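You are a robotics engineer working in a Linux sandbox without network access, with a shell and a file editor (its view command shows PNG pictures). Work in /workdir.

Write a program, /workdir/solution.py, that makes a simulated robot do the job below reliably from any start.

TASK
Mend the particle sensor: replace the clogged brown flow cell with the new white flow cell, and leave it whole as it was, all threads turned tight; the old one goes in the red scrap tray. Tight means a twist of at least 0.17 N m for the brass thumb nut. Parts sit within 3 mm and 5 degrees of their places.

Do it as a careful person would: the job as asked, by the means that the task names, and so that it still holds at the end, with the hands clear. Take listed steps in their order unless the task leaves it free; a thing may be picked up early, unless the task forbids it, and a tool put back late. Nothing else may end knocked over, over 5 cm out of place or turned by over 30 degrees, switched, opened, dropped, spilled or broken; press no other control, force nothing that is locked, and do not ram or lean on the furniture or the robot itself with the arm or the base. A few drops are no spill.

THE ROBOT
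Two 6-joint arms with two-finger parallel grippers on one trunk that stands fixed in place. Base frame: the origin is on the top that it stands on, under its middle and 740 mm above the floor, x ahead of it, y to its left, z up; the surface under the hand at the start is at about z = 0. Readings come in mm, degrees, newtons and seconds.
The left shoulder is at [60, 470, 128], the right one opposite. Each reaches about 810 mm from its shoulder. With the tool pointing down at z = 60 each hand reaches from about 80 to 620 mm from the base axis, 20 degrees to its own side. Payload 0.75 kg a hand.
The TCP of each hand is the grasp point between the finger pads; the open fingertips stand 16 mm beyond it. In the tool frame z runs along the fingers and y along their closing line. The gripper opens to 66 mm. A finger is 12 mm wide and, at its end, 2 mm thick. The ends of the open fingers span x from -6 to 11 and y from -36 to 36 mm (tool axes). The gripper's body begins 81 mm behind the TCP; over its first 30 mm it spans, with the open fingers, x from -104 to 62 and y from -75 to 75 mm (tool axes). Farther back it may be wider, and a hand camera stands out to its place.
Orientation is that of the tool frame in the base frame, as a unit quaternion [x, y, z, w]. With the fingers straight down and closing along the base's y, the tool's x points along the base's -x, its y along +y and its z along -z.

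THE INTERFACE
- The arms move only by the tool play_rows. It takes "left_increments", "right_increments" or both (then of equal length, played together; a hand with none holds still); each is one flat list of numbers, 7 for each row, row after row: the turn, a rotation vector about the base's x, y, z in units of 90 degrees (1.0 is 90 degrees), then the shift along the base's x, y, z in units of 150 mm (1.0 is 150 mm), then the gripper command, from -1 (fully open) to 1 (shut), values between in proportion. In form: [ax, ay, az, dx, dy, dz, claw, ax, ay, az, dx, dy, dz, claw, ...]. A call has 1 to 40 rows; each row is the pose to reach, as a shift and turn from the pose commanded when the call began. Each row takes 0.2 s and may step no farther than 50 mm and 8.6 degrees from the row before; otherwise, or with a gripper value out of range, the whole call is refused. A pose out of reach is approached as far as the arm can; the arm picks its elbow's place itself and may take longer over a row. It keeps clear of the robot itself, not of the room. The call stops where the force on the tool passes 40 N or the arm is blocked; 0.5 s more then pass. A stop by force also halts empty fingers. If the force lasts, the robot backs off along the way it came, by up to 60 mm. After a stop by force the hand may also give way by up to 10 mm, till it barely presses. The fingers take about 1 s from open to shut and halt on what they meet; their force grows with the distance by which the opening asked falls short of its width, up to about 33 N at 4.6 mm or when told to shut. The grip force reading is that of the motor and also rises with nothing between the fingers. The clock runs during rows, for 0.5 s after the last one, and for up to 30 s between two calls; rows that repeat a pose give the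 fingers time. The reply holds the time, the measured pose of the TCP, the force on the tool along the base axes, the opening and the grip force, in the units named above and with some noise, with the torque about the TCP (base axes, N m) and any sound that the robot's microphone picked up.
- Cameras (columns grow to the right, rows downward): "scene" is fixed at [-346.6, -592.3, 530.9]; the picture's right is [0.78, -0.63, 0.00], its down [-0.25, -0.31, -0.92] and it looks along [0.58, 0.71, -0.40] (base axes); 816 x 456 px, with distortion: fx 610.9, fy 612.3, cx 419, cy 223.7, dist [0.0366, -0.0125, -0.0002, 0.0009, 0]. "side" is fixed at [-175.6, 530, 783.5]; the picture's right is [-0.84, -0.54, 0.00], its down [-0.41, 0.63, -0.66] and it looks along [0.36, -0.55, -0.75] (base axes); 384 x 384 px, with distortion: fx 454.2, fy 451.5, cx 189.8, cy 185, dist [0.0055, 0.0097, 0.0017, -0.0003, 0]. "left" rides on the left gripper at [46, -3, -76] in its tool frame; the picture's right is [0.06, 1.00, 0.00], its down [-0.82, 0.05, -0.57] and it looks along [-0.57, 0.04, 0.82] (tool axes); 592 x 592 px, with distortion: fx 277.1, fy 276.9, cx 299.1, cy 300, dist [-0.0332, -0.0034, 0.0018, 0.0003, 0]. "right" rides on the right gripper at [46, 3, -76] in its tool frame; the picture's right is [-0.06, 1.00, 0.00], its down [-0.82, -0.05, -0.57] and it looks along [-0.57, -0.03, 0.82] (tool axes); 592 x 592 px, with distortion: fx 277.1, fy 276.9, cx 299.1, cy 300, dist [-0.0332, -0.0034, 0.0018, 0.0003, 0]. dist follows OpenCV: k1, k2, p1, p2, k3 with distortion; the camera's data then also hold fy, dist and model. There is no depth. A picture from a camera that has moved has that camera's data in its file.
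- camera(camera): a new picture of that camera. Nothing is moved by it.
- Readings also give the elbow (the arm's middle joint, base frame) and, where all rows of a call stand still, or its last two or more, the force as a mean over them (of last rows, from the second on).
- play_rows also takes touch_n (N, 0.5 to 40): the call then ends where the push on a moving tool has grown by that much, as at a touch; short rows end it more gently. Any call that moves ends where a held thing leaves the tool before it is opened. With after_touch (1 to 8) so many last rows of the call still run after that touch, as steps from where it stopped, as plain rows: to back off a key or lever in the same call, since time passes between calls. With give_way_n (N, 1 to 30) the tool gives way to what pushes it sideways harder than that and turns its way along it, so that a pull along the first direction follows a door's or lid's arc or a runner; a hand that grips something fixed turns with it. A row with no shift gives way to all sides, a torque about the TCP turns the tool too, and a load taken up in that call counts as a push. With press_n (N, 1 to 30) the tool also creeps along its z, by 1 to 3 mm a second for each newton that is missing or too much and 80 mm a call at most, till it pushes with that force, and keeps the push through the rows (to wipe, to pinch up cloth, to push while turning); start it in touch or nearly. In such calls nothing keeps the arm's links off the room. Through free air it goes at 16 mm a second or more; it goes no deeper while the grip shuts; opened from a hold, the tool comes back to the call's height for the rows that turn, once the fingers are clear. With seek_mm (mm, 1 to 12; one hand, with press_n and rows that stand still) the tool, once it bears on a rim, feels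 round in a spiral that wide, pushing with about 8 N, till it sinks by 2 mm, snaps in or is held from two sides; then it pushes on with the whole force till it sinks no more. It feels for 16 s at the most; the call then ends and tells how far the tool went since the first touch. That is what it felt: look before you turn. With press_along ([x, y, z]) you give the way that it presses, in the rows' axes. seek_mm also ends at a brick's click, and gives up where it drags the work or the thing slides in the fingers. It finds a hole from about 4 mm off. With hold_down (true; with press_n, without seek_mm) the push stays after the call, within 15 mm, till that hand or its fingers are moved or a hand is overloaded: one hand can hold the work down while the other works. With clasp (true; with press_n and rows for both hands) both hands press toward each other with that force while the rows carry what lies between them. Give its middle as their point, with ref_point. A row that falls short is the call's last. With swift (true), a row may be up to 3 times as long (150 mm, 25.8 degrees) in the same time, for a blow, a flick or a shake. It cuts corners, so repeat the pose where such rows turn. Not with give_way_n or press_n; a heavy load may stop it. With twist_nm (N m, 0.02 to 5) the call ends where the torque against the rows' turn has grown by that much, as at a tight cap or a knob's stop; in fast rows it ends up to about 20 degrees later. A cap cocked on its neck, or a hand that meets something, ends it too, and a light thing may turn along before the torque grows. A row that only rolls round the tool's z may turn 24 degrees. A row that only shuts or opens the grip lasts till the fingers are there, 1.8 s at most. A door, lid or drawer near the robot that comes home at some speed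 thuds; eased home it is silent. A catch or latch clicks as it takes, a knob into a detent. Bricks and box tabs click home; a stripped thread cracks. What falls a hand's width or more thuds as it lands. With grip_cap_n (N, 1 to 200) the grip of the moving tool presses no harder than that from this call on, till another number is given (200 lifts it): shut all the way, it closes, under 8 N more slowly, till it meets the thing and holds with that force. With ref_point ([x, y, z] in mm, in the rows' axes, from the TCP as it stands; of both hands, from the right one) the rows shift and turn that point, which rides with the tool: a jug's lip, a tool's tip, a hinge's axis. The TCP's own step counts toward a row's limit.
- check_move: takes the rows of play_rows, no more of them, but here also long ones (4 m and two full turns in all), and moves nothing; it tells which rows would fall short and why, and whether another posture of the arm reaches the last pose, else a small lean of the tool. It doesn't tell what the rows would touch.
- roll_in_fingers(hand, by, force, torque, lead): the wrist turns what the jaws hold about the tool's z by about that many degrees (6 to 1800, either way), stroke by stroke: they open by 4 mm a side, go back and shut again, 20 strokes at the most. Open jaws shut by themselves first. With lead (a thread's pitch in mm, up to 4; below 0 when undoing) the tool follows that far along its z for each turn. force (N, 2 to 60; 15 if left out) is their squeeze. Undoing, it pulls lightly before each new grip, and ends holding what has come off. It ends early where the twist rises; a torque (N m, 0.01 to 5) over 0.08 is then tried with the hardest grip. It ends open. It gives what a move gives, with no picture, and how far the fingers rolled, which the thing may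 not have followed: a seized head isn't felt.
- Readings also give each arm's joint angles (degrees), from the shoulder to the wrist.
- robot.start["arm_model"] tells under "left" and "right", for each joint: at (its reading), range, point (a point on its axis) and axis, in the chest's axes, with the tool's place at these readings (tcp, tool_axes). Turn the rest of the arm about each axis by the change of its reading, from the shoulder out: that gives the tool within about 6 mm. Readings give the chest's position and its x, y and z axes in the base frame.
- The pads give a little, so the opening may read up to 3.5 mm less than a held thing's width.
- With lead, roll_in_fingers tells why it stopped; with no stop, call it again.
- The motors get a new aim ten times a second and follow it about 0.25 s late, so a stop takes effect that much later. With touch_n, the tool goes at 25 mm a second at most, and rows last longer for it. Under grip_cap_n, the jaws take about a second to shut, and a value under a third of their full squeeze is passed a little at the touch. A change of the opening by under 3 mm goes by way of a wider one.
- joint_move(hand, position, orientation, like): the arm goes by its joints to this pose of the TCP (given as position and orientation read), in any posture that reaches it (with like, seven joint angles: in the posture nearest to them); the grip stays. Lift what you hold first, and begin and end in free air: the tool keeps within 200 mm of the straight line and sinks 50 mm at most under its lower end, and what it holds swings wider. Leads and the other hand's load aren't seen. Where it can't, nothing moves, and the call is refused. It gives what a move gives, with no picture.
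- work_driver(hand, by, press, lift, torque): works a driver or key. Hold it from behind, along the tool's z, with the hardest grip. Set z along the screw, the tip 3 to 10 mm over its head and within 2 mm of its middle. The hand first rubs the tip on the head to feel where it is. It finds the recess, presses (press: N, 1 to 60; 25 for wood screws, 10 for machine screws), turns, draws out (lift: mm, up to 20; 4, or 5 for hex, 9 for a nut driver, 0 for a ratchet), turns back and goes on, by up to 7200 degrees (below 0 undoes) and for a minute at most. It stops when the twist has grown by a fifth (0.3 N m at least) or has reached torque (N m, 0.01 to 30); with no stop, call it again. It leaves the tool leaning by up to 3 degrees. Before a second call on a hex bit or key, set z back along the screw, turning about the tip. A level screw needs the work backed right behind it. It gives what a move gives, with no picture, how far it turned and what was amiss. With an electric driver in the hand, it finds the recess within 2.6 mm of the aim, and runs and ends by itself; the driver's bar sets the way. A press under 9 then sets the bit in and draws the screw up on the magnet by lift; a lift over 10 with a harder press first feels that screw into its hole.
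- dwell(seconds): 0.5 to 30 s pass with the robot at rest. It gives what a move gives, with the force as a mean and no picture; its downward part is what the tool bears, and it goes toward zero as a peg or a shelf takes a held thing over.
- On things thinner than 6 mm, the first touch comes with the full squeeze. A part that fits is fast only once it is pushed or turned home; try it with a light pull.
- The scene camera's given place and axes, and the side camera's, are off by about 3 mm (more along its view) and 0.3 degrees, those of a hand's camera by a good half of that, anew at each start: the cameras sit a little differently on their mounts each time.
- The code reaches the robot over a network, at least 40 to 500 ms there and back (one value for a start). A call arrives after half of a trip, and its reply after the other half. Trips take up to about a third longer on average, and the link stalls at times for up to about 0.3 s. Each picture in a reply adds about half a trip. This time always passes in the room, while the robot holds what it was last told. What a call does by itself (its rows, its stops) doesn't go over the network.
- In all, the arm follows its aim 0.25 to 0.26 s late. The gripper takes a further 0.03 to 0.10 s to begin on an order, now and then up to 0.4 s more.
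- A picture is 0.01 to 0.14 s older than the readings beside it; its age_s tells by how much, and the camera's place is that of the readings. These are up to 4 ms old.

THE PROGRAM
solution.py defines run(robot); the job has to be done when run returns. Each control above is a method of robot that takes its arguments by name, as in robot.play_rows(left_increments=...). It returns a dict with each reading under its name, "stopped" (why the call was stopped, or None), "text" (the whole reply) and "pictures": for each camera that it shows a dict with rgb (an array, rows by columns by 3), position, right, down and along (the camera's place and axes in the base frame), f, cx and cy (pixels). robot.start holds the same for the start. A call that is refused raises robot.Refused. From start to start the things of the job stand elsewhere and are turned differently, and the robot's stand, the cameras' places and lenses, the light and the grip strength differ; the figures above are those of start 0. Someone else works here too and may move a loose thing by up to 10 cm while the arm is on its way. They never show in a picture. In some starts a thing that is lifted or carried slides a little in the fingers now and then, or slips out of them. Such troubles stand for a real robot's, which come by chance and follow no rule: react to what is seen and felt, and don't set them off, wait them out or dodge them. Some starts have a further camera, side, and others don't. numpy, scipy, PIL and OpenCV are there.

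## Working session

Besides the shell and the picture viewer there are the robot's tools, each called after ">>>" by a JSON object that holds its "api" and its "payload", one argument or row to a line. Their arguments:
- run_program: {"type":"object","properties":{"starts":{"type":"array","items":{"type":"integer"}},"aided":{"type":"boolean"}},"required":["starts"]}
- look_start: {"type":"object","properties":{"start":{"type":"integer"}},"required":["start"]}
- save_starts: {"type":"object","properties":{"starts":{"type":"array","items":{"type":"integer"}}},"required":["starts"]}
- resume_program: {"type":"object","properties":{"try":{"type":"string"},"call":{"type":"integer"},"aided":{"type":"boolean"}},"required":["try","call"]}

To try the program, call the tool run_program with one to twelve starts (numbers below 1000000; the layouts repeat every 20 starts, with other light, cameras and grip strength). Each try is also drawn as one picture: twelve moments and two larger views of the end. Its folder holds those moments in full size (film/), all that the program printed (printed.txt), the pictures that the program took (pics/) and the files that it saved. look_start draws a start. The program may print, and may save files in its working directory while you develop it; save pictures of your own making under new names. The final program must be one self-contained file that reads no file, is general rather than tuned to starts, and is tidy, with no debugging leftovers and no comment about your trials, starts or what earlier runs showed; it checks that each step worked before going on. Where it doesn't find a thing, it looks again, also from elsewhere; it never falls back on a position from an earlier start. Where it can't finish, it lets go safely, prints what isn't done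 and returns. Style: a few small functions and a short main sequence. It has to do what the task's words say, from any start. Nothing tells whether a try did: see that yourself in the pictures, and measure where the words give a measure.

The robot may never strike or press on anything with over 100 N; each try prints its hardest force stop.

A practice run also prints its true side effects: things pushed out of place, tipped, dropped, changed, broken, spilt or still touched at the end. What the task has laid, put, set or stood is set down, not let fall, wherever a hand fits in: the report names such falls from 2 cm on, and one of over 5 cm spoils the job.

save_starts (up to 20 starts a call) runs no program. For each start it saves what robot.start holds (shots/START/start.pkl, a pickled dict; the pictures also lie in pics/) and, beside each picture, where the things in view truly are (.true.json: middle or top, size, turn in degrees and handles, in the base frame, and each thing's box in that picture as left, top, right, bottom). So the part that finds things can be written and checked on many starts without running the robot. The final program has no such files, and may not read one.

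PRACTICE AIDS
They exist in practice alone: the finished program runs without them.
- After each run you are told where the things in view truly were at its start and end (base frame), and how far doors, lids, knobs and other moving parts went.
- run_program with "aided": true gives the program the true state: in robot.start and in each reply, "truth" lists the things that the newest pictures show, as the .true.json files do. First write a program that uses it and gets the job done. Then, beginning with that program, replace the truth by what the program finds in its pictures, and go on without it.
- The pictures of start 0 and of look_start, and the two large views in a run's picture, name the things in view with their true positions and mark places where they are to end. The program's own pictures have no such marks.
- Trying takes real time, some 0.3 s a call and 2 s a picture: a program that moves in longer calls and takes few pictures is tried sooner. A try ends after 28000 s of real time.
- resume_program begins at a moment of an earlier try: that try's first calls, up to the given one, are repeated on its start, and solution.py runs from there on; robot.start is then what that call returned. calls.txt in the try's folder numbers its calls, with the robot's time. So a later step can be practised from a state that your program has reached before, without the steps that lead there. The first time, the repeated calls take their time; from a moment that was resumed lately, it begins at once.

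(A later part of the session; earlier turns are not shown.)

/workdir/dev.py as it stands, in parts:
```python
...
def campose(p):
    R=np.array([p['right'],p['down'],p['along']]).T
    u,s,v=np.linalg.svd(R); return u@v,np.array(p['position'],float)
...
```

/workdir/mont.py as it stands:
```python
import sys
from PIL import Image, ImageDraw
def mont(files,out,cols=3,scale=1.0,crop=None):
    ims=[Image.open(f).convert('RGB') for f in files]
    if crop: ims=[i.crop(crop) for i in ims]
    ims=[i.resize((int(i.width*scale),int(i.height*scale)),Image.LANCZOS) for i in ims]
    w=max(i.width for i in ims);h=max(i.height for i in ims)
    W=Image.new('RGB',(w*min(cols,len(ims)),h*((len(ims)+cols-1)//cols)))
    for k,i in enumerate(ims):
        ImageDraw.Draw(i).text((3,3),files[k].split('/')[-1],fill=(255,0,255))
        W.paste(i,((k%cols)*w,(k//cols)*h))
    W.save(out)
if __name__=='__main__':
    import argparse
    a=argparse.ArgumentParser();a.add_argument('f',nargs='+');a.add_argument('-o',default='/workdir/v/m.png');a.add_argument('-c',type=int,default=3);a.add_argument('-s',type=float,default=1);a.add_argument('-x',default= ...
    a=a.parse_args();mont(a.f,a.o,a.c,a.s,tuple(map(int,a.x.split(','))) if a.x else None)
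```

```bash
cd /workdir; cut -c1-190 runs/003_start0/printed.txt | head -130; ls runs/003_start0/pics | wc -l
```

```text
jm left [250. 330. 290.] err [ 2.3 -2.8 -3.3] [0.5 0.3 0. ] [2.7, -2.3, 3.1] [36.7, -21.3, 0.0, 100.3, -0.1, 101.5, 36.7] 66.0 1.6 None
jm right [ 200. -300.  290.] err [ 1.3  2.6 -2.9] [-0.3  0.3  0.1] [1.6, 3.0, 1.8] [50.7, -24.2, 0.0, 102.5, 0.0, 102.3, 50.5] 66.0 3.3 None
jm left [250. 330. 290.] err [ 1.9 -2.3 -3.6] [0.5 0.3 0. ] [2.0, -2.5, 1.0] [36.7, -21.3, 0.0, 100.4, -0.1, 101.6, 36.6] 66.0 4.2 None
go right [ 200. -300.  290.] err [ 1.   2.1 -3.4] [-0.5  0.3  0.1] [2.0, 3.3, 1.6] [50.7, -24.3, 0.0, 102.7, 0.0, 102.3, 50.5] 66.0 6.2 None
go right [ 200. -300.  290.] err [ 1.   1.5 -3.5] [-0.6  0.3  0.1] [1.8, 2.2, 1.1] [50.6, -24.3, 0.0, 102.7, 0.0, 102.4, 50.4] 50.0 8.6 None
go right [ 200. -300.  290.] err [ 1.   1.3 -3.6] [-0.6  0.3  0.1] [1.6, 2.7, 2.7] [50.6, -24.4, 0.0, 102.8, 0.0, 102.4, 50.4] 32.6 11.0 None
go right [ 200. -300.  290.] err [ 0.2  0.7 -3.9] [-0.8  0.5  0.1] [2.0, 1.1, 1.7] [50.6, -24.4, 0.0, 102.8, 0.0, 102.5, 50.4] 23.2 13.4 None
go right [ 200. -300.  290.] err [ 0.2  0.6 -3.8] [-0.7  0.5  0.1] [0.6, 0.5, 0.5] [50.6, -24.4, 0.0, 102.8, 0.0, 102.5, 50.4] 12.9 15.9 None
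go right [ 200. -300.  290.] err [ 0.2  0.6 -3.7] [-0.7  0.5  0.1] [1.2, 0.3, -0.1] [50.6, -24.4, 0.0, 102.8, 0.0, 102.5, 50.4] 0.0 18.3 None
go right [ 200. -300.  290.] err [ 0.2  0.6 -3.7] [-0.7  0.5  0.1] [1.0, 0.9, -0.2] [50.6, -24.5, 0.0, 102.8, 0.0, 102.5, 50.4] 65.8 21.4 None
go right [195.   0. 180.] err [ 0.7 -3.1 -8. ] [-0.9  0.2  0.2] [-1.4, -6.3, -1.7] [73.8, 27.1, 0.0, 62.1, 0.0, 91.7, 73.5] 65.8 24.8 None
go right [195.   0. 180.] err [ 0.9 -2.  -7.6] [-1.2  0.4 -0.1] [-1.6, -5.9, -2.0] [73.8, 27.6, 0.0, 61.4, 0.0, 92.3, 43.9] 65.8 27.3 None
go right [195.   0. 180.] err [ 0.9 -1.8 -7.5] [-1.1  0.4 -0.2] [-1.3, -2.9, -0.6] [73.8, 27.6, 0.0, 61.3, 0.0, 92.3, 14.0] 65.8 29.7 None
go right [195.   0. 180.] err [ 0.9 -1.6 -7.5] [-1.1  0.3  0.1] [-0.2, -3.2, -0.9] [73.8, 27.6, 0.0, 61.3, 0.1, 92.3, 43.7] 65.8 32.2 None
go right [195.   0. 180.] err [ 0.8 -1.5 -7.5] [-1.1  0.2  0.2] [0.1, -2.8, -0.7] [73.8, 27.6, 0.0, 61.2, 0.1, 92.3, 73.5] 65.8 34.6 None
go right [195.   0. 180.] err [ 0.9 -1.1 -8.7] [-1.1  0.4  0.2] [1.2, 1.9, 1.5] [73.8, 27.7, 0.0, 61.4, 0.1, 92.0, 103.6] 65.8 37.1 None
go right [195.   0. 180.] err [ 0.8 -1.1 -8.8] [-1.   0.3  0.3] [-1.1, -4.0, -1.5] [73.8, 27.7, 0.0, 61.4, 0.1, 92.0, 133.6] 65.8 39.5 None
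go right [195.   0. 180.] err [ 0.8 -1.  -8.7] [-1.1  0.4 -0.3] [-1.3, -4.3, -1.7] [73.8, 27.7, 0.0, 61.4, 0.1, 92.0, 104.1] 65.8 42.0 None
go right [195.   0. 180.] err [ 0.8 -1.  -8.7] [-1.   0.3 -0.3] [0.6, -0.6, 0.2] [73.8, 27.7, 0.0, 61.4, 0.1, 92.1, 74.2] 65.8 44.4 None
go right [195. -74. 130.] err [ -0.1   0.  -13.2] [-1.8  0.6 -0.1] [1.5, 6.7, -0.5] [71.2, 15.4, 0.0, 91.0, 0.1, 75.4, 71.2] 65.8 46.4 None
go right [195. -74. 220.] err [ -0.2   0.3 -16. ] [-2.1  0.7 -0.1] [0.4, 1.0, -2.9] [71.2, 13.2, 0.0, 77.4, 0.1, 91.7, 71.2] 65.8 48.5 None
go right [ 150. -150.  150.] err [-0.6 -1.5 -7.3] [-1.4  0.5 -0.2] [1.0, 4.6, 0.7] [74.3, -2.0, 0.0, 109.0, 0.1, 74.5, 74.4] 65.8 50.7 None
go right [ 230. -150.  170.] err [-4.5 -2.4 -5.5] [-0.7  0.3 -0.2] [-2.0, -4.3, -1.8] [62.4, 1.5, 0.0, 100.4, 0.1, 78.9, 62.6] 65.8 52.8 None
go right [195. -74. 170.] err [-0.4 -3.7 -6.2] [-1.   0.1  0. ] [-3.2, -5.6, -2.0] [64.8, 16.2, 0.0, 82.0, 13.2, 89.3, 63.8] 65.8 54.8 None
go right [195. -74. 170.] err [ -0.8   0.6 -11.2] [-1.6  0.5 -0.1] [0.8, 7.2, 0.4] [75.8, 11.8, 0.0, 88.6, -9.7, 79.0, 77.6] 65.8 57.1 None
go right [195. -74. 170.] err [ -1.2  -0.2 -10.5] [-1.6  0.2  0. ] [2.4, 4.8, 0.9] [68.9, 4.4, 0.0, 98.9, 5.6, 64.3, 67.0] 65.8 59.1 None
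go right [195. -74. 170.] err [ 0.5 -2.3 -6.1] [-0.9  0.6 -0.2] [-1.1, -6.4, -1.4] [72.9, 22.6, 0.0, 72.4, -4.1, 100.4, 72.8] 65.8 61.5 None
go right [195. -74. 170.] err [ -0.6  -0.5 -12.1] [-1.8  0.5  0.1] [2.2, 6.4, 0.4] [71.3, 13.6, 0.0, 85.6, 0.0, 82.7, 71.1] 65.8 63.5 None
go right [ 120. -100.  200.] err [  1.9   0.1 -10.8] [-1.6  0.2  0. ] [2.0, 5.6, -0.1] [75.4, 5.9, 0.0, 90.8, 9.6, 87.5, 74.8] 65.8 65.6 None
go right [195.  30. 150.] err [-4.3 -2.7 -9. ] [-0.9  0.5  0.1] [-2.1, -8.2, -1.5] [75.2, 34.1, 0.0, 56.3, 0.2, 90.6, 75.0] 65.8 68.0 None
go right [195.   0. 150.] err [ -1.9  -1.4 -17.9] [-2.2  0.7 -0.2] [2.0, 9.1, 0.5] [74.1, 28.7, 0.0, 67.2, 0.2, 86.3, 74.3] 65.8 69.7 None
go right [195. -30. 150.] err [ -1.7  -1.9 -15.6] [-1.9  0.7 -0.2] [1.7, 7.1, 0.4] [73.0, 22.4, 0.0, 77.0, 0.2, 82.7, 73.2] 65.8 71.3 None
go right [195.   0. 150.] err [ 0.6 -4.2 -8.8] [-0.9  0.5 -0.2] [-2.1, -7.2, -1.5] [73.7, 27.1, 0.0, 68.0, 0.2, 85.8, 73.8] 65.8 72.9 None
go right [ 220. -330.  290.] err [ 0.6  1.4 -3.8] [-0.3  0.5 -0.2] [1.7, 3.2, 1.9] [41.2, -25.9, 0.0, 103.9, 0.1, 102.6, 41.4] 65.8 76.3 None
go left [250. 330. 290.] err [-0.1 -0.3 -3.6] [0.5 0.3 0.1] [0.6, -0.6, 0.5] [36.6, -21.8, 0.0, 100.7, -0.1, 101.8, 36.5] 66.0 78.3 None
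go left [250. 330. 290.] err [-0.4 -0.1 -3.5] [0.6 0.5 0.1] [-1.2, 0.0, -1.3] [36.6, -21.8, 0.0, 100.7, -0.1, 101.9, 36.5] 50.0 80.7 None
go left [250. 330. 290.] err [-0.4 -0.1 -3.6] [0.6 0.5 0.1] [1.7, 0.2, 1.8] [36.6, -21.8, 0.0, 100.7, -0.1, 101.8, 36.5] 33.1 83.3 None
go left [250. 330. 290.] err [-0.4 -0.1 -3.6] [0.6 0.5 0.1] [1.0, -1.1, 0.2] [36.6, -21.8, 0.0, 100.7, -0.1, 101.8, 36.5] 22.8 85.8 None
go left [250. 330. 290.] err [-0.7  0.2 -3.3] [0.6 0.6 0.1] [-1.9, 0.6, -0.1] [36.5, -21.8, 0.0, 100.7, -0.1, 101.9, 36.5] 13.0 88.2 None
go left [250. 330. 290.] err [-0.5  0.  -3.4] [0.6 0.5 0.1] [0.8, 0.5, 1.5] [36.5, -21.8, 0.0, 100.7, -0.1, 101.9, 36.5] 0.0 91.1 None
go left [250. 330. 290.] err [-0.2 -0.2 -3.5] [0.5 0.5 0.1] [0.7, -0.2, 2.2] [36.5, -21.8, 0.0, 100.8, -0.1, 101.7, 36.5] 66.0 94.3 None
go left [195.   0. 180.] err [ 0.8  4.1 -6.6] [ 0.9  0.2 -0.1] [-2.2, 6.6, -1.4] [73.8, 26.8, 0.0, 62.3, 0.0, 91.8, 73.6] 66.0 98.0 None
go left [195.   0. 180.] err [ 0.6  2.2 -7.7] [ 1.   0.3 -0.3] [-2.4, 7.5, -3.3] [73.9, 27.4, 0.0, 61.7, 0.0, 92.0, 103.5] 66.0 100.5 None
go left [195.   0. 180.] err [ 0.4  1.9 -7.6] [ 1.1  0.2 -0.2] [-1.4, 2.8, -0.2] [73.9, 27.4, 0.0, 61.6, 0.0, 92.0, 133.7] 66.0 102.9 None
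go left [195.   0. 180.] err [ 0.3  1.5 -7.4] [1.  0.3 0.6] [-1.5, 7.8, -3.6] [73.9, 27.5, 0.0, 61.5, 0.0, 92.1, 104.4] 66.0 105.3 None
go left [195.   0. 180.] err [ 0.1  1.2 -6.9] [1.1 0.2 0.5] [0.1, 2.7, 0.1] [74.0, 27.6, 0.0, 61.2, 0.0, 92.3, 74.4] 66.0 107.8 None
go left [195.   0. 180.] err [-0.1  0.7 -8.2] [0.9 0.2 0.1] [1.4, -5.1, 2.0] [74.0, 27.6, 0.0, 61.4, 0.0, 92.0, 44.0] 66.0 110.2 None
go left [195.   0. 180.] err [-0.3  1.  -8.5] [1.  0.2 0.3] [0.5, -4.0, 2.1] [74.0, 27.6, 0.0, 61.4, 0.0, 92.0, 14.2] 66.0 112.7 None
go left [195.   0. 180.] err [-0.3  1.1 -8.6] [ 1.   0.3 -0.4] [-0.5, -0.1, 0.6] [74.0, 27.6, 0.0, 61.5, 0.0, 92.1, 43.5] 66.0 115.1 None
go left [195.   0. 180.] err [-0.2  1.1 -8.7] [1.1 0.2 0. ] [-0.9, 2.1, -0.9] [74.0, 27.6, 0.0, 61.5, 0.0, 92.1, 73.9] 66.0 117.6 None
go left [195.  74. 130.] err [  0.5  -0.4 -12.2] [1.9 0.5 0.1] [3.4, -6.5, 0.1] [71.2, 15.5, 0.0, 90.7, 0.0, 75.8, 71.2] 66.0 119.6 None
go left [195.  74. 220.] err [  0.2  -0.2 -17.2] [2.2 0.7 0.1] [-0.1, 0.0, -3.3] [71.2, 13.2, 0.0, 77.5, 0.0, 91.5, 71.2] 66.0 121.7 None
go left [150. 150. 150.] err [ 0.2  1.3 -6.6] [1.5 0.3 0.1] [1.3, -4.9, 1.9] [74.2, -2.0, 0.0, 108.8, -0.1, 74.7, 74.3] 66.0 123.9 None
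go left [230. 150. 170.] err [-3.  4. -5.] [0.8 0.3 0. ] [-2.5, 4.0, -2.0] [62.2, 1.4, 0.0, 100.5, 0.0, 79.0, 62.2] 66.0 126.0 None
go left [195.  74. 170.] err [-0.7  4.3 -5.6] [0.8 0.2 0.1] [-3.6, 5.5, -1.7] [64.7, 15.8, 0.0, 82.4, 13.4, 89.0, 63.7] 66.0 128.0 None
go left [195.  74. 170.] err [  0.1   0.  -11.1] [1.7 0.7 0. ] [1.0, -5.3, 0.0] [75.6, 11.8, 0.0, 88.5, -9.5, 79.2, 77.2] 66.0 130.3 None
go left [195.  74. 170.] err [-1.4  2.5 -6.5] [ 0.7  0.3 -0.3] [-2.5, 6.4, -2.3] [73.3, 22.2, 0.0, 73.0, -4.3, 99.9, 72.7] 66.0 132.3 None
go left [195.  74. 170.] err [  0.1  -0.1 -11.7] [2.  0.4 0.1] [2.8, -5.3, 1.5] [68.8, 4.9, 0.0, 98.4, 5.6, 64.8, 66.9] 66.0 134.7 None
go left [195.  74. 170.] err [ 0.5  3.  -6.5] [0.9 0.5 0.2] [-1.6, 5.5, -1.9] [70.9, 12.3, 0.0, 86.4, 0.1, 82.3, 71.1] 66.0 136.8 None
go left [120. 100. 200.] err [ 1.5 -2.4 -8.9] [ 1.1  0.2 -0.1] [1.4, -5.8, 1.1] [75.6, 6.0, 0.0, 90.2, 9.6, 87.6, 74.7] 66.0 138.8 None
go left [195. -30. 150.] err [-2.6  0.7 -8.2] [ 1.1  0.2 -0.1] [-2.2, 10.2, -2.3] [75.1, 34.9, 0.0, 54.8, 0.1, 91.4, 75.0] 66.0 141.3 None
go left [195.   0. 150.] err [ -0.3  -0.9 -17.7] [2.1 0.6 0.1] [2.1, -8.6, 0.6] [74.0, 29.4, 0.0, 66.1, 0.1, 86.8, 74.1] 66.0 142.9 None
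go left [195.  30. 150.] err [ -0.9   0.1 -17.3] [2.1 0.6 0. ] [2.0, -9.1, 1.0] [73.1, 22.8, 0.0, 76.5, 0.1, 82.8, 73.0] 66.0 144.6 None
go left [195.   0. 150.] err [-0.9  3.7 -8.9] [ 1.   0.2 -0.2] [-2.5, 8.6, -2.5] [73.9, 27.2, 0.0, 67.9, 0.1, 85.9, 73.7] 66.0 146.2 None
go left [220. 330. 290.] err [ 2.4 -5.5 -3.8] [0.3 0.3 0. ] [2.7, -2.7, 1.5] [41.9, -25.2, 0.0, 103.5, 0.0, 102.3, 41.8] 66.0 149.6 None
go right [195. -40. 160.] err [-0.8 -3.2 -3.4] [-1.1  0.3 -0.1] [-1.0, -5.1, -1.4] [72.5, 18.9, 0.0, 78.0, 0.1, 84.2, 72.6] 65.8 152.6 None
step0 right [196. -40. 160.] err [-1.8 -2.8 -3.9] [-1.1  0.3 -0.1] [-1.7, -4.7, -1.5] [72.5, 19.0, 0.0, 77.9, 0.1, 84.2, 72.6] 65.8 153.5 None
step0 right [197. -40. 160.] err [-2.8 -2.7 -3.8] [-1.1  0.3 -0.1] [-2.1, -3.6, -1.1] [72.5, 19.1, 0.0, 77.9, 0.1, 84.2, 72.6] 65.8 154.5 None
step0 right [198. -40. 160.] err [-2.6 -2.3 -3.8] [-0.9  0.3 -0.2] [-1.4, -1.3, 0.3] [72.4, 19.1, 0.0, 77.9, 0.1, 84.0, 72.5] 65.8 155.4 None
step0 right [199. -40. 160.] err [-2.5 -2.6 -4.5] [-1.   0.3 -0.2] [-0.8, -3.3, -0.3] [72.3, 19.1, 0.0, 77.9, 0.1, 84.0, 72.4] 65.8 156.3 None
step0 right [200. -40. 160.] err [-2.5 -2.5 -4.9] [-1.   0.3 -0.1] [-0.8, -3.5, 0.2] [72.2, 19.2, 0.0, 77.9, 0.1, 84.0, 72.2] 65.8 157.2 None
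step0 right [201. -40. 160.] err [-2.7 -2.8 -5. ] [-1.   0.3 -0.1] [-0.9, -2.6, 0.8] [72.0, 19.2, 0.0, 77.9, 0.1, 84.0, 72.1] 65.8 158.2 None
step0 right [202. -40. 160.] err [-2.7 -3.  -4.9] [-1.   0.3 -0.1] [-1.3, -3.7, -0.5] [71.9, 19.2, 0.0, 77.8, 0.1, 84.0, 72.0] 65.8 159.1 None
step0 right [203. -40. 160.] err [-2.4 -3.  -6.5] [-1.1  0.5 -0.1] [-2.6, -4.8, -0.5] [71.8, 19.5, 0.0, 77.8, 0.1, 83.9, 71.8] 65.8 160.0 None
step0 right [204. -40. 160.] err [-1.8 -2.7 -5.9] [-1.   0.3 -0.1] [-1.4, -4.8, -1.4] [71.6, 19.5, 0.0, 77.6, 0.1, 83.9, 71.7] 65.8 160.9 None
step0 right [205. -40. 160.] err [-2.7 -2.5 -6.4] [-1.   0.5 -0.1] [-2.1, -5.9, -1.8] [71.6, 19.6, 0.0, 77.6, 0.1, 83.9, 71.7] 65.8 161.8 None
step0 right [204. -40. 160.] err [-1.6 -2.4 -6.4] [-1.   0.3 -0.1] [-1.3, -3.5, -1.2] [71.6, 19.6, 0.0, 77.5, 0.1, 83.9, 71.7] 65.8 162.8 None
step0 right [203. -40. 160.] err [-0.6 -2.3 -6.3] [-1.   0.3 -0.1] [-1.6, -4.1, -0.2] [71.6, 19.6, 0.0, 77.5, 0.1, 83.9, 71.7] 65.8 163.7 None
step0 right [202. -40. 160.] err [ 0.5 -2.2 -6.3] [-1.   0.3 -0.1] [-0.5, -2.9, -0.7] [71.6, 19.7, 0.0, 77.5, 0.1, 84.0, 71.7] 65.8 164.6 None
step0 right [201. -40. 160.] err [ 1.5 -2.1 -6.2] [-1.   0.3 -0.1] [-0.3, -2.1, 0.2] [71.6, 19.7, 0.0, 77.4, 0.1, 83.9, 71.7] 65.8 165.5 None
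step0 right [200. -40. 160.] err [ 1.6 -1.6 -6.5] [-1.   0.3 -0.2] [0.7, 0.6, 0.6] [71.7, 19.7, 0.0, 77.4, 0.1, 83.9, 71.8] 65.8 166.4 None
step0 right [199. -40. 160.] err [ 1.8 -1.  -6.6] [-0.9  0.3 -0.2] [2.0, 2.8, 1.2] [71.9, 19.7, 0.0, 77.5, 0.1, 83.8, 72.0] 65.8 167.3 None
step0 right [198. -40. 160.] err [ 1.1 -0.7 -6.7] [-0.9  0.3 -0.2] [-0.3, 0.9, 0.5] [72.0, 19.7, 0.0, 77.5, 0.1, 83.8, 72.2] 65.8 168.3 None
step0 right [197. -40. 160.] err [ 1.8 -0.6 -6.8] [-0.9  0.3 -0.2] [0.4, 0.9, 1.1] [72.1, 19.7, 0.0, 77.5, 0.1, 83.8, 72.2] 65.8 169.2 None
step0 right [196. -40. 160.] err [ 1.9 -1.2 -7.8] [-1.1  0.5 -0.2] [1.5, 3.5, 1.5] [72.2, 19.7, 0.0, 77.7, 0.1, 83.8, 72.3] 65.8 170.2 None
step0 right [195. -40. 160.] err [ 1.2 -1.2 -8.6] [-1.1  0.5 -0.2] [1.7, 4.1, 0.9] [72.4, 19.7, 0.0, 77.8, 0.1, 83.8, 72.5] 65.8 171.1 None
step0 right [194. -40. 160.] err [ 2.  -1.2 -8.7] [-1.1  0.5 -0.2] [2.1, 3.7, 1.8] [72.4, 19.7, 0.0, 77.9, 0.1, 83.8, 72.6] 65.8 172.0 None
step0 right [193. -40. 160.] err [ 2.4 -1.8 -9.8] [-1.4  0.5 -0.3] [1.4, 5.2, 1.5] [72.5, 19.7, 0.0, 78.1, 0.1, 83.7, 72.6] 65.8 172.9 None
step0 right [192. -40. 160.] err [  2.   -1.3 -10. ] [-1.4  0.5 -0.2] [1.4, 3.4, 0.8] [72.6, 19.7, 0.0, 78.2, 0.1, 83.7, 72.8] 65.8 173.8 None
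step0 right [191. -40. 160.] err [ 1.8 -1.3 -9.9] [-1.4  0.5 -0.3] [1.1, 4.6, 1.7] [72.8, 19.7, 0.0, 78.2, 0.1, 83.6, 73.0] 65.8 174.8 None
step0 right [190. -40. 160.] err [ 1.6 -0.6 -9.9] [-1.4  0.5 -0.2] [1.6, 3.4, 0.7] [72.9, 19.6, 0.0, 78.2, 0.1, 83.6, 73.1] 65.8 175.7 None
step0 right [189. -40. 160.] err [ 2.5 -0.6 -9.9] [-1.4  0.5 -0.2] [1.1, 5.1, 1.0] [72.9, 19.6, 0.0, 78.2, 0.1, 83.6, 73.1] 65.8 176.6 None
step0 right [188. -40. 160.] err [  1.5  -0.8 -11.5] [-1.5  0.6 -0.2] [2.8, 5.1, 1.4] [73.2, 19.6, 0.0, 78.5, 0.1, 83.4, 73.4] 65.8 177.5 None
step0 right [187. -40. 160.] err [  1.8  -1.2 -12.6] [-1.6  0.5 -0.2] [0.6, 6.2, 1.1] [73.3, 19.6, 0.0, 78.7, 0.1, 83.3, 73.4] 65.8 178.4 None
step0 right [186. -40. 160.] err [  1.1  -1.1 -13. ] [-1.6  0.5 -0.2] [2.0, 6.8, 1.8] [73.5, 19.6, 0.0, 78.9, 0.1, 83.3, 73.6] 65.8 179.3 None
step0 right [185. -40. 160.] err [  2.1  -1.2 -12.9] [-1.6  0.5 -0.2] [1.2, 5.9, 1.2] [73.5, 19.6, 0.0, 78.9, 0.1, 83.3, 73.6] 65.8 180.3 None
step0 right [186. -40. 160.] err [  0.9  -1.2 -12.8] [-1.6  0.5 -0.2] [2.1, 3.6, 0.0] [73.5, 19.5, 0.0, 78.9, 0.1, 83.3, 73.7] 65.8 181.2 None
step0 right [187. -40. 160.] err [ -0.2  -1.2 -12.7] [-1.6  0.5 -0.2] [1.1, 3.4, -0.8] [73.5, 19.5, 0.0, 78.9, 0.1, 83.3, 73.7] 65.8 182.1 None
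step0 right [188. -40. 160.] err [ -1.1  -1.3 -12.6] [-1.6  0.5 -0.2] [-0.3, 2.2, -1.8] [73.5, 19.5, 0.0, 78.9, 0.1, 83.3, 73.7] 65.8 183.0 None
step0 right [189. -40. 160.] err [ -1.8  -1.4 -12.4] [-1.6  0.5 -0.1] [0.3, 0.0, -1.1] [73.4, 19.5, 0.0, 78.9, 0.1, 83.3, 73.5] 65.8 184.0 None
step0 right [190. -40. 160.] err [ -1.9  -1.7 -12.5] [-1.6  0.5 -0.1] [-0.4, -0.4, -2.9] [73.3, 19.5, 0.0, 78.9, 0.1, 83.3, 73.4] 65.8 184.9 None
step0 right [191. -40. 160.] err [ -1.8  -1.8 -11.9] [-1.5  0.5 -0.1] [-1.8, -2.2, -2.2] [73.2, 19.5, 0.0, 78.8, 0.1, 83.3, 73.3] 65.8 185.8 None
step0 right [192. -40. 160.] err [ -1.3  -1.6 -11. ] [-1.4  0.5 -0.2] [-0.8, -2.8, -2.0] [73.0, 19.5, 0.0, 78.7, 0.1, 83.4, 73.1] 65.8 186.8 None
step0 right [193. -40. 160.] err [ -1.2  -1.4 -10.1] [-1.3  0.5 -0.2] [-1.1, -3.5, -1.6] [72.9, 19.5, 0.0, 78.5, 0.1, 83.4, 73.0] 65.8 187.7 None
step0 right [194. -40. 160.] err [-1.6 -1.8 -9.9] [-1.3  0.5 -0.2] [-0.6, -1.2, -0.4] [72.8, 19.5, 0.0, 78.5, 0.1, 83.4, 72.9] 65.8 188.6 None
step0 right [195. -40. 160.] err [-1.4 -1.9 -9.8] [-1.3  0.5 -0.2] [-0.7, -1.0, -1.1] [72.7, 19.4, 0.0, 78.5, 0.1, 83.4, 72.8] 65.8 189.5 None
step1 right [195. -39. 160.] err [-1.5 -2.1 -8.6] [-1.1  0.5 -0.2] [-1.6, -5.1, -2.0] [72.7, 19.4, 0.0, 78.2, 0.1, 83.5, 72.8] 65.8 190.4 None
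step1 right [195. -38. 160.] err [-1.1 -2.5 -7.9] [-1.   0.2 -0.2] [-1.8, -5.2, -1.8] [72.7, 19.5, 0.0, 78.1, 0.1, 83.6, 72.8] 65.8 191.3 None
step1 right [195. -37. 160.] err [-0.6 -2.6 -7.4] [-0.9  0.2 -0.2] [-1.4, -5.7, -1.6] [72.7, 19.6, 0.0, 77.8, 0.1, 83.6, 72.8] 65.8 192.2 None
step1 right [195. -36. 160.] err [-0.6 -3.5 -7. ] [-0.9  0.2 -0.2] [-1.7, -5.8, -2.4] [72.7, 19.6, 0.0, 77.7, 0.1, 83.7, 72.8] 65.8 193.2 None
step1 right [195. -35. 160.] err [-0.3 -3.3 -7.4] [-0.9  0.2 -0.2] [-2.5, -6.8, -1.3] [72.7, 19.8, 0.0, 77.4, 0.1, 83.7, 72.8] 65.8 194.1 None
step1 right [195. -34. 160.] err [ 0.1 -2.8 -6.8] [-0.9  0.2 -0.2] [-1.8, -5.5, -2.2] [72.7, 20.2, 0.0, 76.7, 0.1, 84.1, 72.8] 65.8 195.0 None
step1 right [195. -33. 160.] err [ 0.2 -3.4 -6.7] [-0.9  0.2 -0.2] [-1.5, -5.8, -1.8] [72.7, 20.3, 0.0, 76.6, 0.1, 84.1, 72.8] 65.8 195.9 None
step1 right [195. -32. 160.] err [ 0.5 -3.  -7.3] [-0.9  0.2 -0.2] [-2.0, -5.9, -1.8] [72.7, 20.6, 0.0, 76.2, 0.1, 84.2, 72.8] 65.8 196.8 None
step1 right [195. -31. 160.] err [ 1.2 -3.3 -7. ] [-0.9  0.2 -0.2] [-2.4, -5.2, -1.5] [72.7, 20.7, 0.0, 75.9, 0.1, 84.3, 72.8] 65.8 197.8 None
step1 right [195. -30. 160.] err [ 1.2 -3.2 -6.6] [-0.9  0.2 -0.2] [-3.4, -5.9, -1.4] [72.7, 20.9, 0.0, 75.6, 0.1, 84.5, 72.8] 65.8 198.7 None
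step1 right [195. -31. 160.] err [ 1.1 -2.1 -6.6] [-0.9  0.2 -0.2] [-0.4, -0.4, 0.4] [72.7, 20.9, 0.0, 75.5, 0.1, 84.5, 72.8] 65.8 199.6 None
step1 right [195. -32. 160.] err [ 1.1 -1.1 -6.6] [-0.9  0.2 -0.2] [-0.4, -0.2, 0.6] [72.7, 20.9, 0.0, 75.6, 0.1, 84.5, 72.8] 65.8 200.5 None
step1 right [195. -33. 160.] err [ 1.2 -0.5 -7.2] [-1.   0.2 -0.2] [-0.1, 2.0, 1.9] [72.7, 20.9, 0.0, 75.7, 0.1, 84.4, 72.8] 65.8 201.4 None
step1 right [195. -34. 160.] err [ 0.9 -0.6 -9.4] [-1.3  0.5 -0.2] [0.8, 3.7, 1.0] [72.7, 20.9, 0.0, 76.1, 0.1, 84.3, 72.9] 65.8 202.3 None
step1 right [195. -35. 160.] err [  0.5  -0.4 -10.4] [-1.4  0.5 -0.2] [1.0, 4.5, 1.1] [72.7, 20.9, 0.0, 76.3, 0.1, 84.2, 72.9] 65.8 203.2 None
step1 right [195. -36. 160.] err [ -0.2  -0.5 -12.9] [-1.7  0.5 -0.2] [1.8, 4.8, 0.4] [72.7, 20.9, 0.0, 76.8, 0.1, 84.1, 72.9] 65.8 204.1 None
step1 right [195. -37. 160.] err [ -0.4  -0.3 -13.9] [-1.8  0.6 -0.2] [1.8, 7.6, 1.6] [72.7, 20.9, 0.0, 77.1, 0.1, 83.9, 72.9] 65.8 205.1 None
step1 right [195. -38. 160.] err [ -0.4   0.2 -15.2] [-1.9  0.6 -0.2] [2.1, 7.7, 1.1] [72.7, 20.9, 0.0, 77.3, 0.1, 83.8, 72.9] 65.8 206.0 None
step1 right [195. -39. 160.] err [ -0.7   0.  -15.5] [-1.9  0.6 -0.2] [1.9, 6.9, 0.5] [72.7, 20.7, 0.0, 77.6, 0.1, 83.7, 72.9] 65.8 206.9 None
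step1 right [195. -40. 160.] err [ -0.9   0.6 -15. ] [-1.9  0.6 -0.2] [1.5, 6.9, 0.8] [72.7, 20.6, 0.0, 77.7, 0.1, 83.7, 72.9] 65.8 207.8 None
step1 right [195. -41. 160.] err [ -1.1   1.1 -14.1] [-1.8  0.6 -0.2] [2.5, 6.9, 0.6] [72.7, 20.4, 0.0, 77.9, 0.1, 83.7, 72.9] 65.8 208.7 None
step1 right [195. -42. 160.] err [ -1.7   0.  -14.2] [-1.9  0.6 -0.2] [1.4, 5.9, -0.2] [72.7, 20.0, 0.0, 78.5, 0.1, 83.5, 72.9] 65.8 209.7 None
step1 right [195. -43. 160.] err [ -1.7  -0.5 -13.9] [-1.8  0.6 -0.2] [2.0, 7.3, 1.4] [72.6, 19.7, 0.0, 78.9, 0.1, 83.4, 72.8] 65.8 210.6 None
step1 right [195. -44. 160.] err [ -1.9  -0.1 -14. ] [-1.8  0.6 -0.2] [1.5, 6.8, 0.0] [72.6, 19.5, 0.0, 79.1, 0.1, 83.3, 72.8] 65.8 211.5 None
128
```

```bash
cd /workdir; F=$(ls runs/003_start0/pics/*_right.png | sed -n '2,7p'); python3 mont.py $F -s 1 -c 3 -o v/m.png;  F=$(ls runs/003_start0/pics/*_right.png | sed -n '9,32p'); python3 mont.py $F -s 0.5 -c 6 -o v/m2.png
```

```text
(no output)
```

View /workdir/v/m.png

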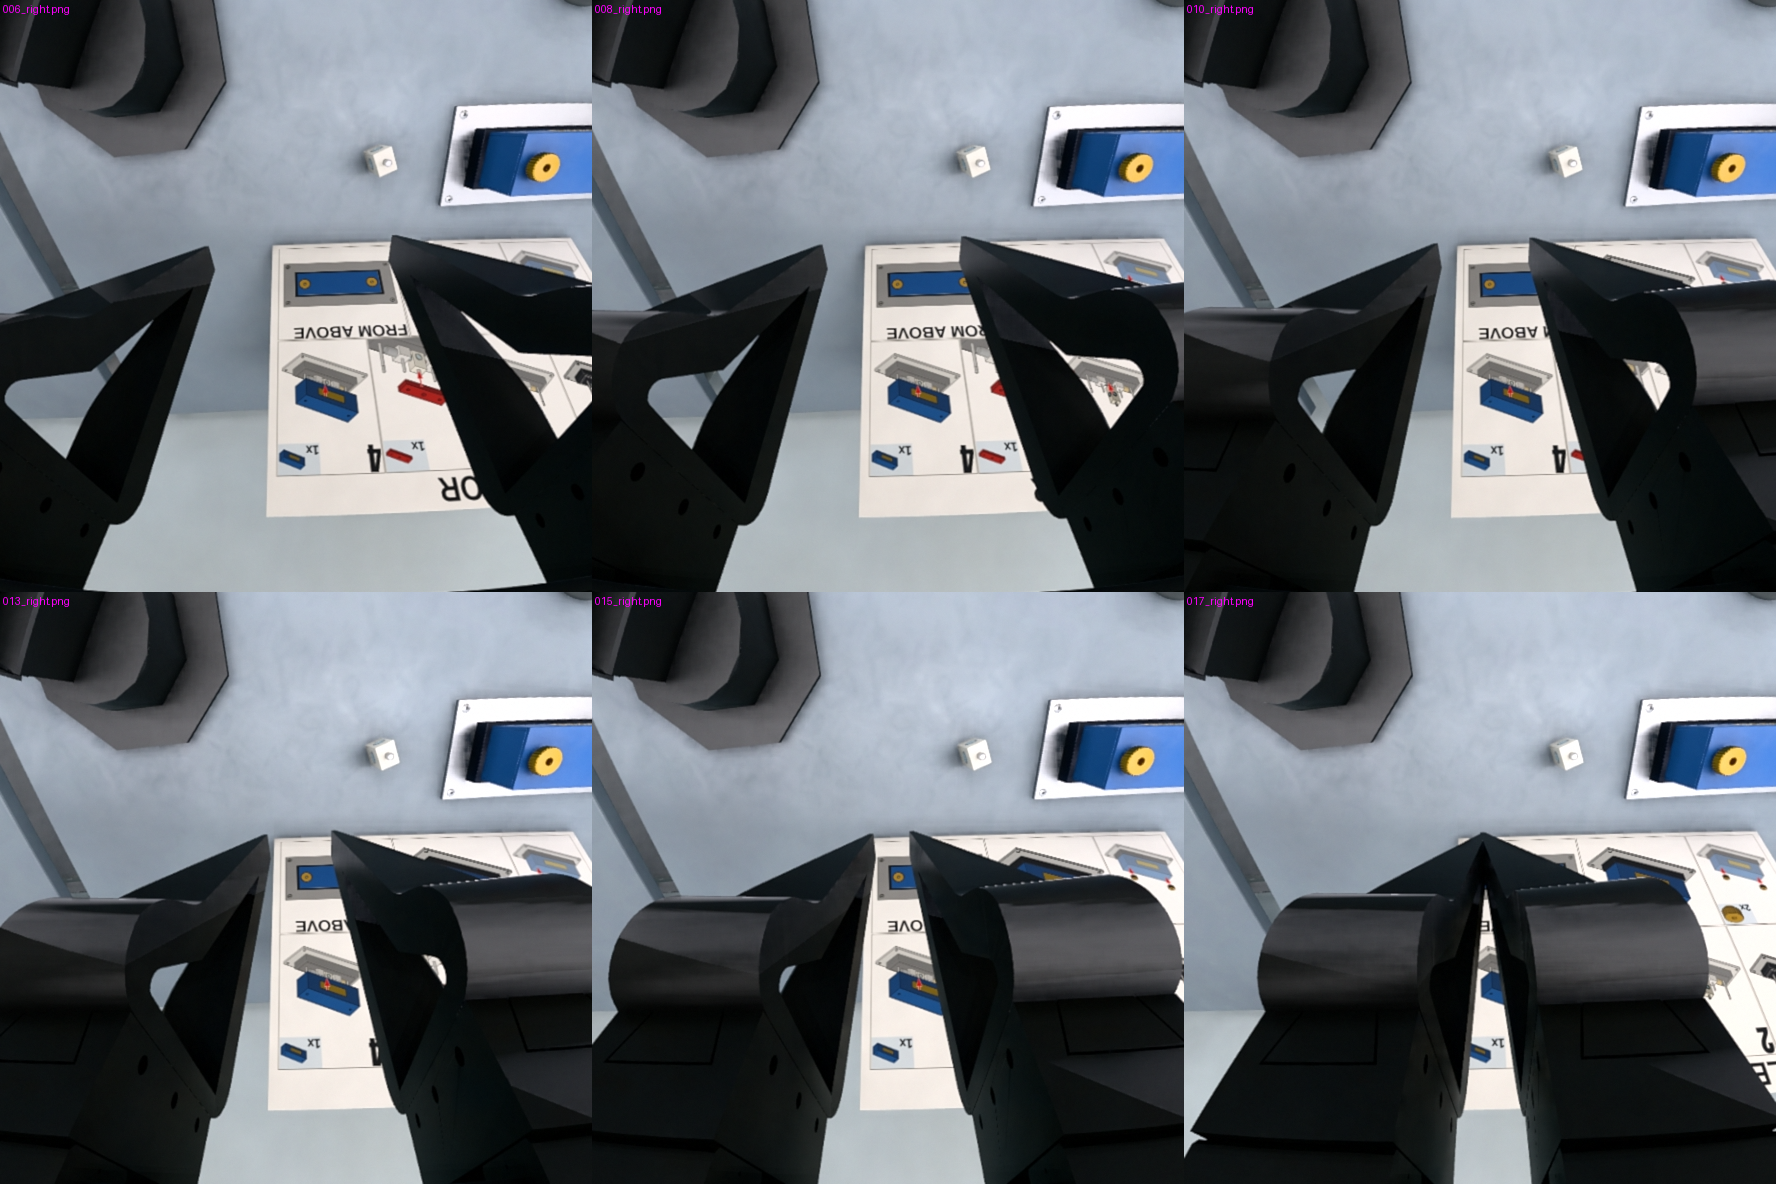

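View /workdir/v/m2.png

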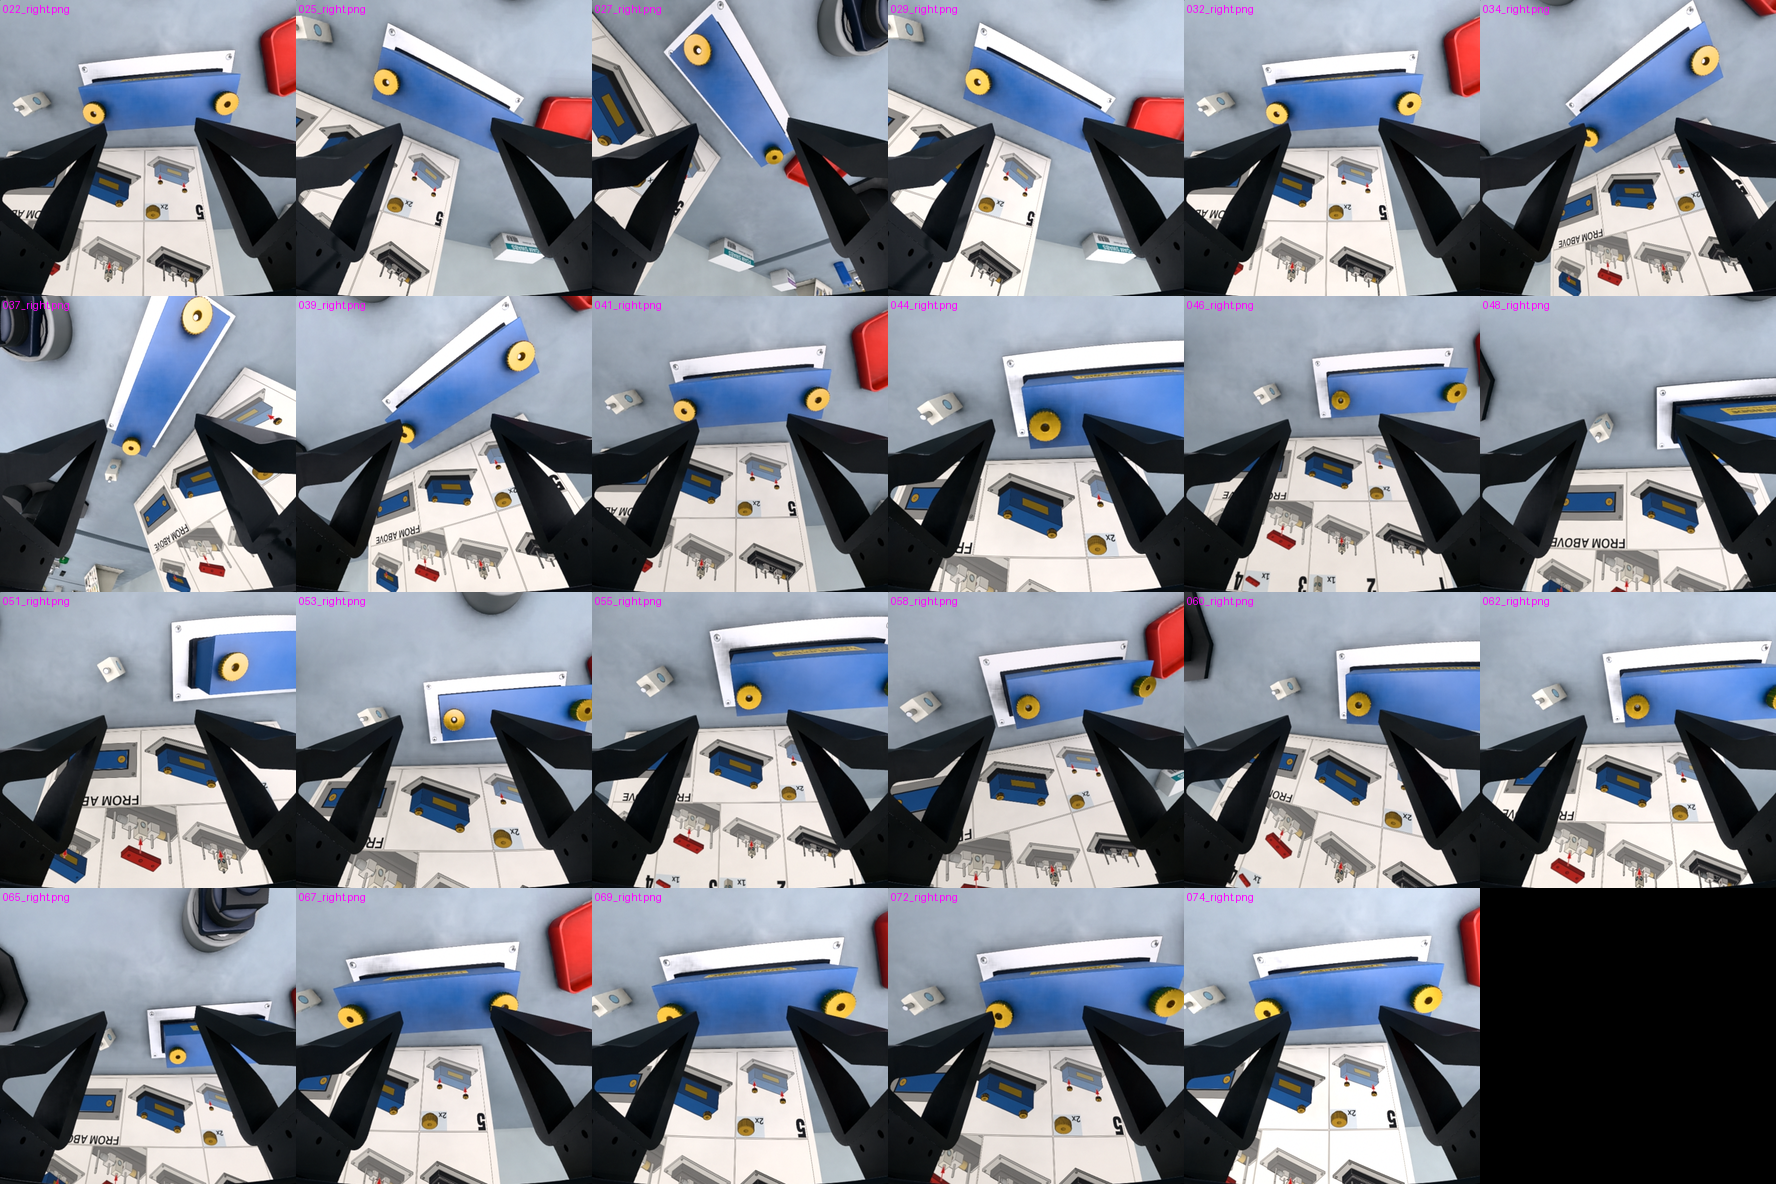

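```bash
cd /workdir; python3 mont.py runs/003_start0/pics/0{06,10}_right.png -x 150,225,450,315 -s 6 -c 1 -o v/m.png; python3 -c "
from dev import *
L=pickle.load(open('runs/003_start0/log.pkl','rb'))
P=[l for l in L if l['tag']=='pic']
for h in ['right','left']:
  Ms=[]
  for l in P:
    if l['h']!=h: continue
    R,t=campose(l['pic']); Rt=Rot.from_quat(l['r'][h+'_orientation']).as_matrix(); pt=np.array(l['r'][h+'_position'])
    Ms.append(np.r_[Rt.T@(t-pt),Rot.from_matrix(Rt.T@R).as_rotvec(degrees=True)])
  Ms=np.array(Ms); np.set_printoptions(precision=3);print(h,np.median(Ms,0),Ms.std(0))
for i in range(20):
  s=pickle.load(open(f'shots/{i}/start.pkl','rb'))
  o=[]
  for h in ['right','left']:
    R,t=campose(s['pictures'][h]); Rt=Rot.from_quat(s[h+'_orientation']).as_matrix(); pt=np.array(s[h+'_position'])
    o+=list(np.r_[Rt.T@(t-pt),Rot.from_matrix(Rt.T@R).as_rotvec(degrees=True)])
  print(i,np.round(o,1))
"

```

```text
right [ 46.008   2.483 -75.223 -26.799 -28.558  90.271] [0.183 0.182 0.191 0.064 0.053 0.046]
left [ 46.363  -3.343 -76.049 -28.012 -26.48   83.705] [0.288 0.171 0.238 0.06  0.053 0.045]
0 [ 45.9   2.8 -75.5 -26.7 -28.6  90.3  46.3  -3.6 -76.  -28.  -26.4  83.6]
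1 [ 46.2   3.4 -75.3 -26.9 -28.6  90.3  45.8  -2.4 -75.9 -28.1 -26.4  83.6]
2 [ 46.7   3.3 -75.5 -26.9 -28.6  90.2  45.9  -2.1 -76.1 -28.2 -26.5  83.6]
3 [ 45.8   3.4 -74.9 -26.8 -28.5  90.2  45.9  -3.  -76.  -28.1 -26.6  83.7]
4 [ 46.4   3.4 -75.5 -26.9 -28.5  90.2  45.9  -2.5 -76.  -28.2 -26.4  83.6]
5 [ 46.3   3.6 -74.9 -26.9 -28.5  90.3  45.6  -2.5 -75.7 -28.1 -26.4  83.6]
6 [ 46.2   2.3 -75.4 -26.9 -28.6  90.2  46.8  -3.3 -75.7 -28.1 -26.5  83.5]
7 [ 45.6   3.4 -75.1 -26.9 -28.5  90.4  45.6  -2.6 -76.1 -28.1 -26.3  83.7]
8 [ 46.3   2.5 -75.1 -26.8 -28.6  90.2  46.5  -3.6 -76.  -28.1 -26.4  83.6]
9 [ 46.6   3.5 -75.1 -26.9 -28.5  90.2  45.8  -2.3 -76.3 -28.1 -26.4  83.6]
10 [ 47.    2.3 -75.  -26.9 -28.4  90.2  47.1  -2.5 -76.1 -28.  -26.4  83.7]
11 [ 46.6   3.1 -75.2 -26.8 -28.5  90.3  46.4  -2.2 -75.6 -28.  -26.4  83.6]
12 [ 45.8   2.9 -75.3 -26.8 -28.5  90.2  45.9  -2.6 -76.  -28.  -26.5  83.7]
13 [ 46.1   2.2 -74.9 -27.  -28.5  90.3  47.   -3.5 -75.9 -28.2 -26.5  83.7]
14 [ 46.4   2.4 -74.9 -26.8 -28.5  90.2  46.9  -3.2 -76.1 -28.1 -26.3  83.6]
15 [ 47.2   2.2 -75.2 -26.8 -28.4  90.2  46.9  -2.5 -75.8 -28.1 -26.3  83.6]
16 [ 46.2   3.4 -74.8 -26.8 -28.6  90.1  45.5  -2.6 -76.  -28.1 -26.5  83.5]
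17 [ 45.8   3.  -75.  -26.8 -28.5  90.2  45.4  -3.3 -75.8 -28.1 -26.5  83.6]
18 [ 46.2   2.2 -75.1 -26.9 -28.5  90.2  46.6  -3.5 -75.8 -28.  -26.4  83.6]
19 [ 46.9   2.9 -75.  -26.8 -28.6  90.2  47.2  -2.4 -76.  -28.1 -26.5  83.7]
```

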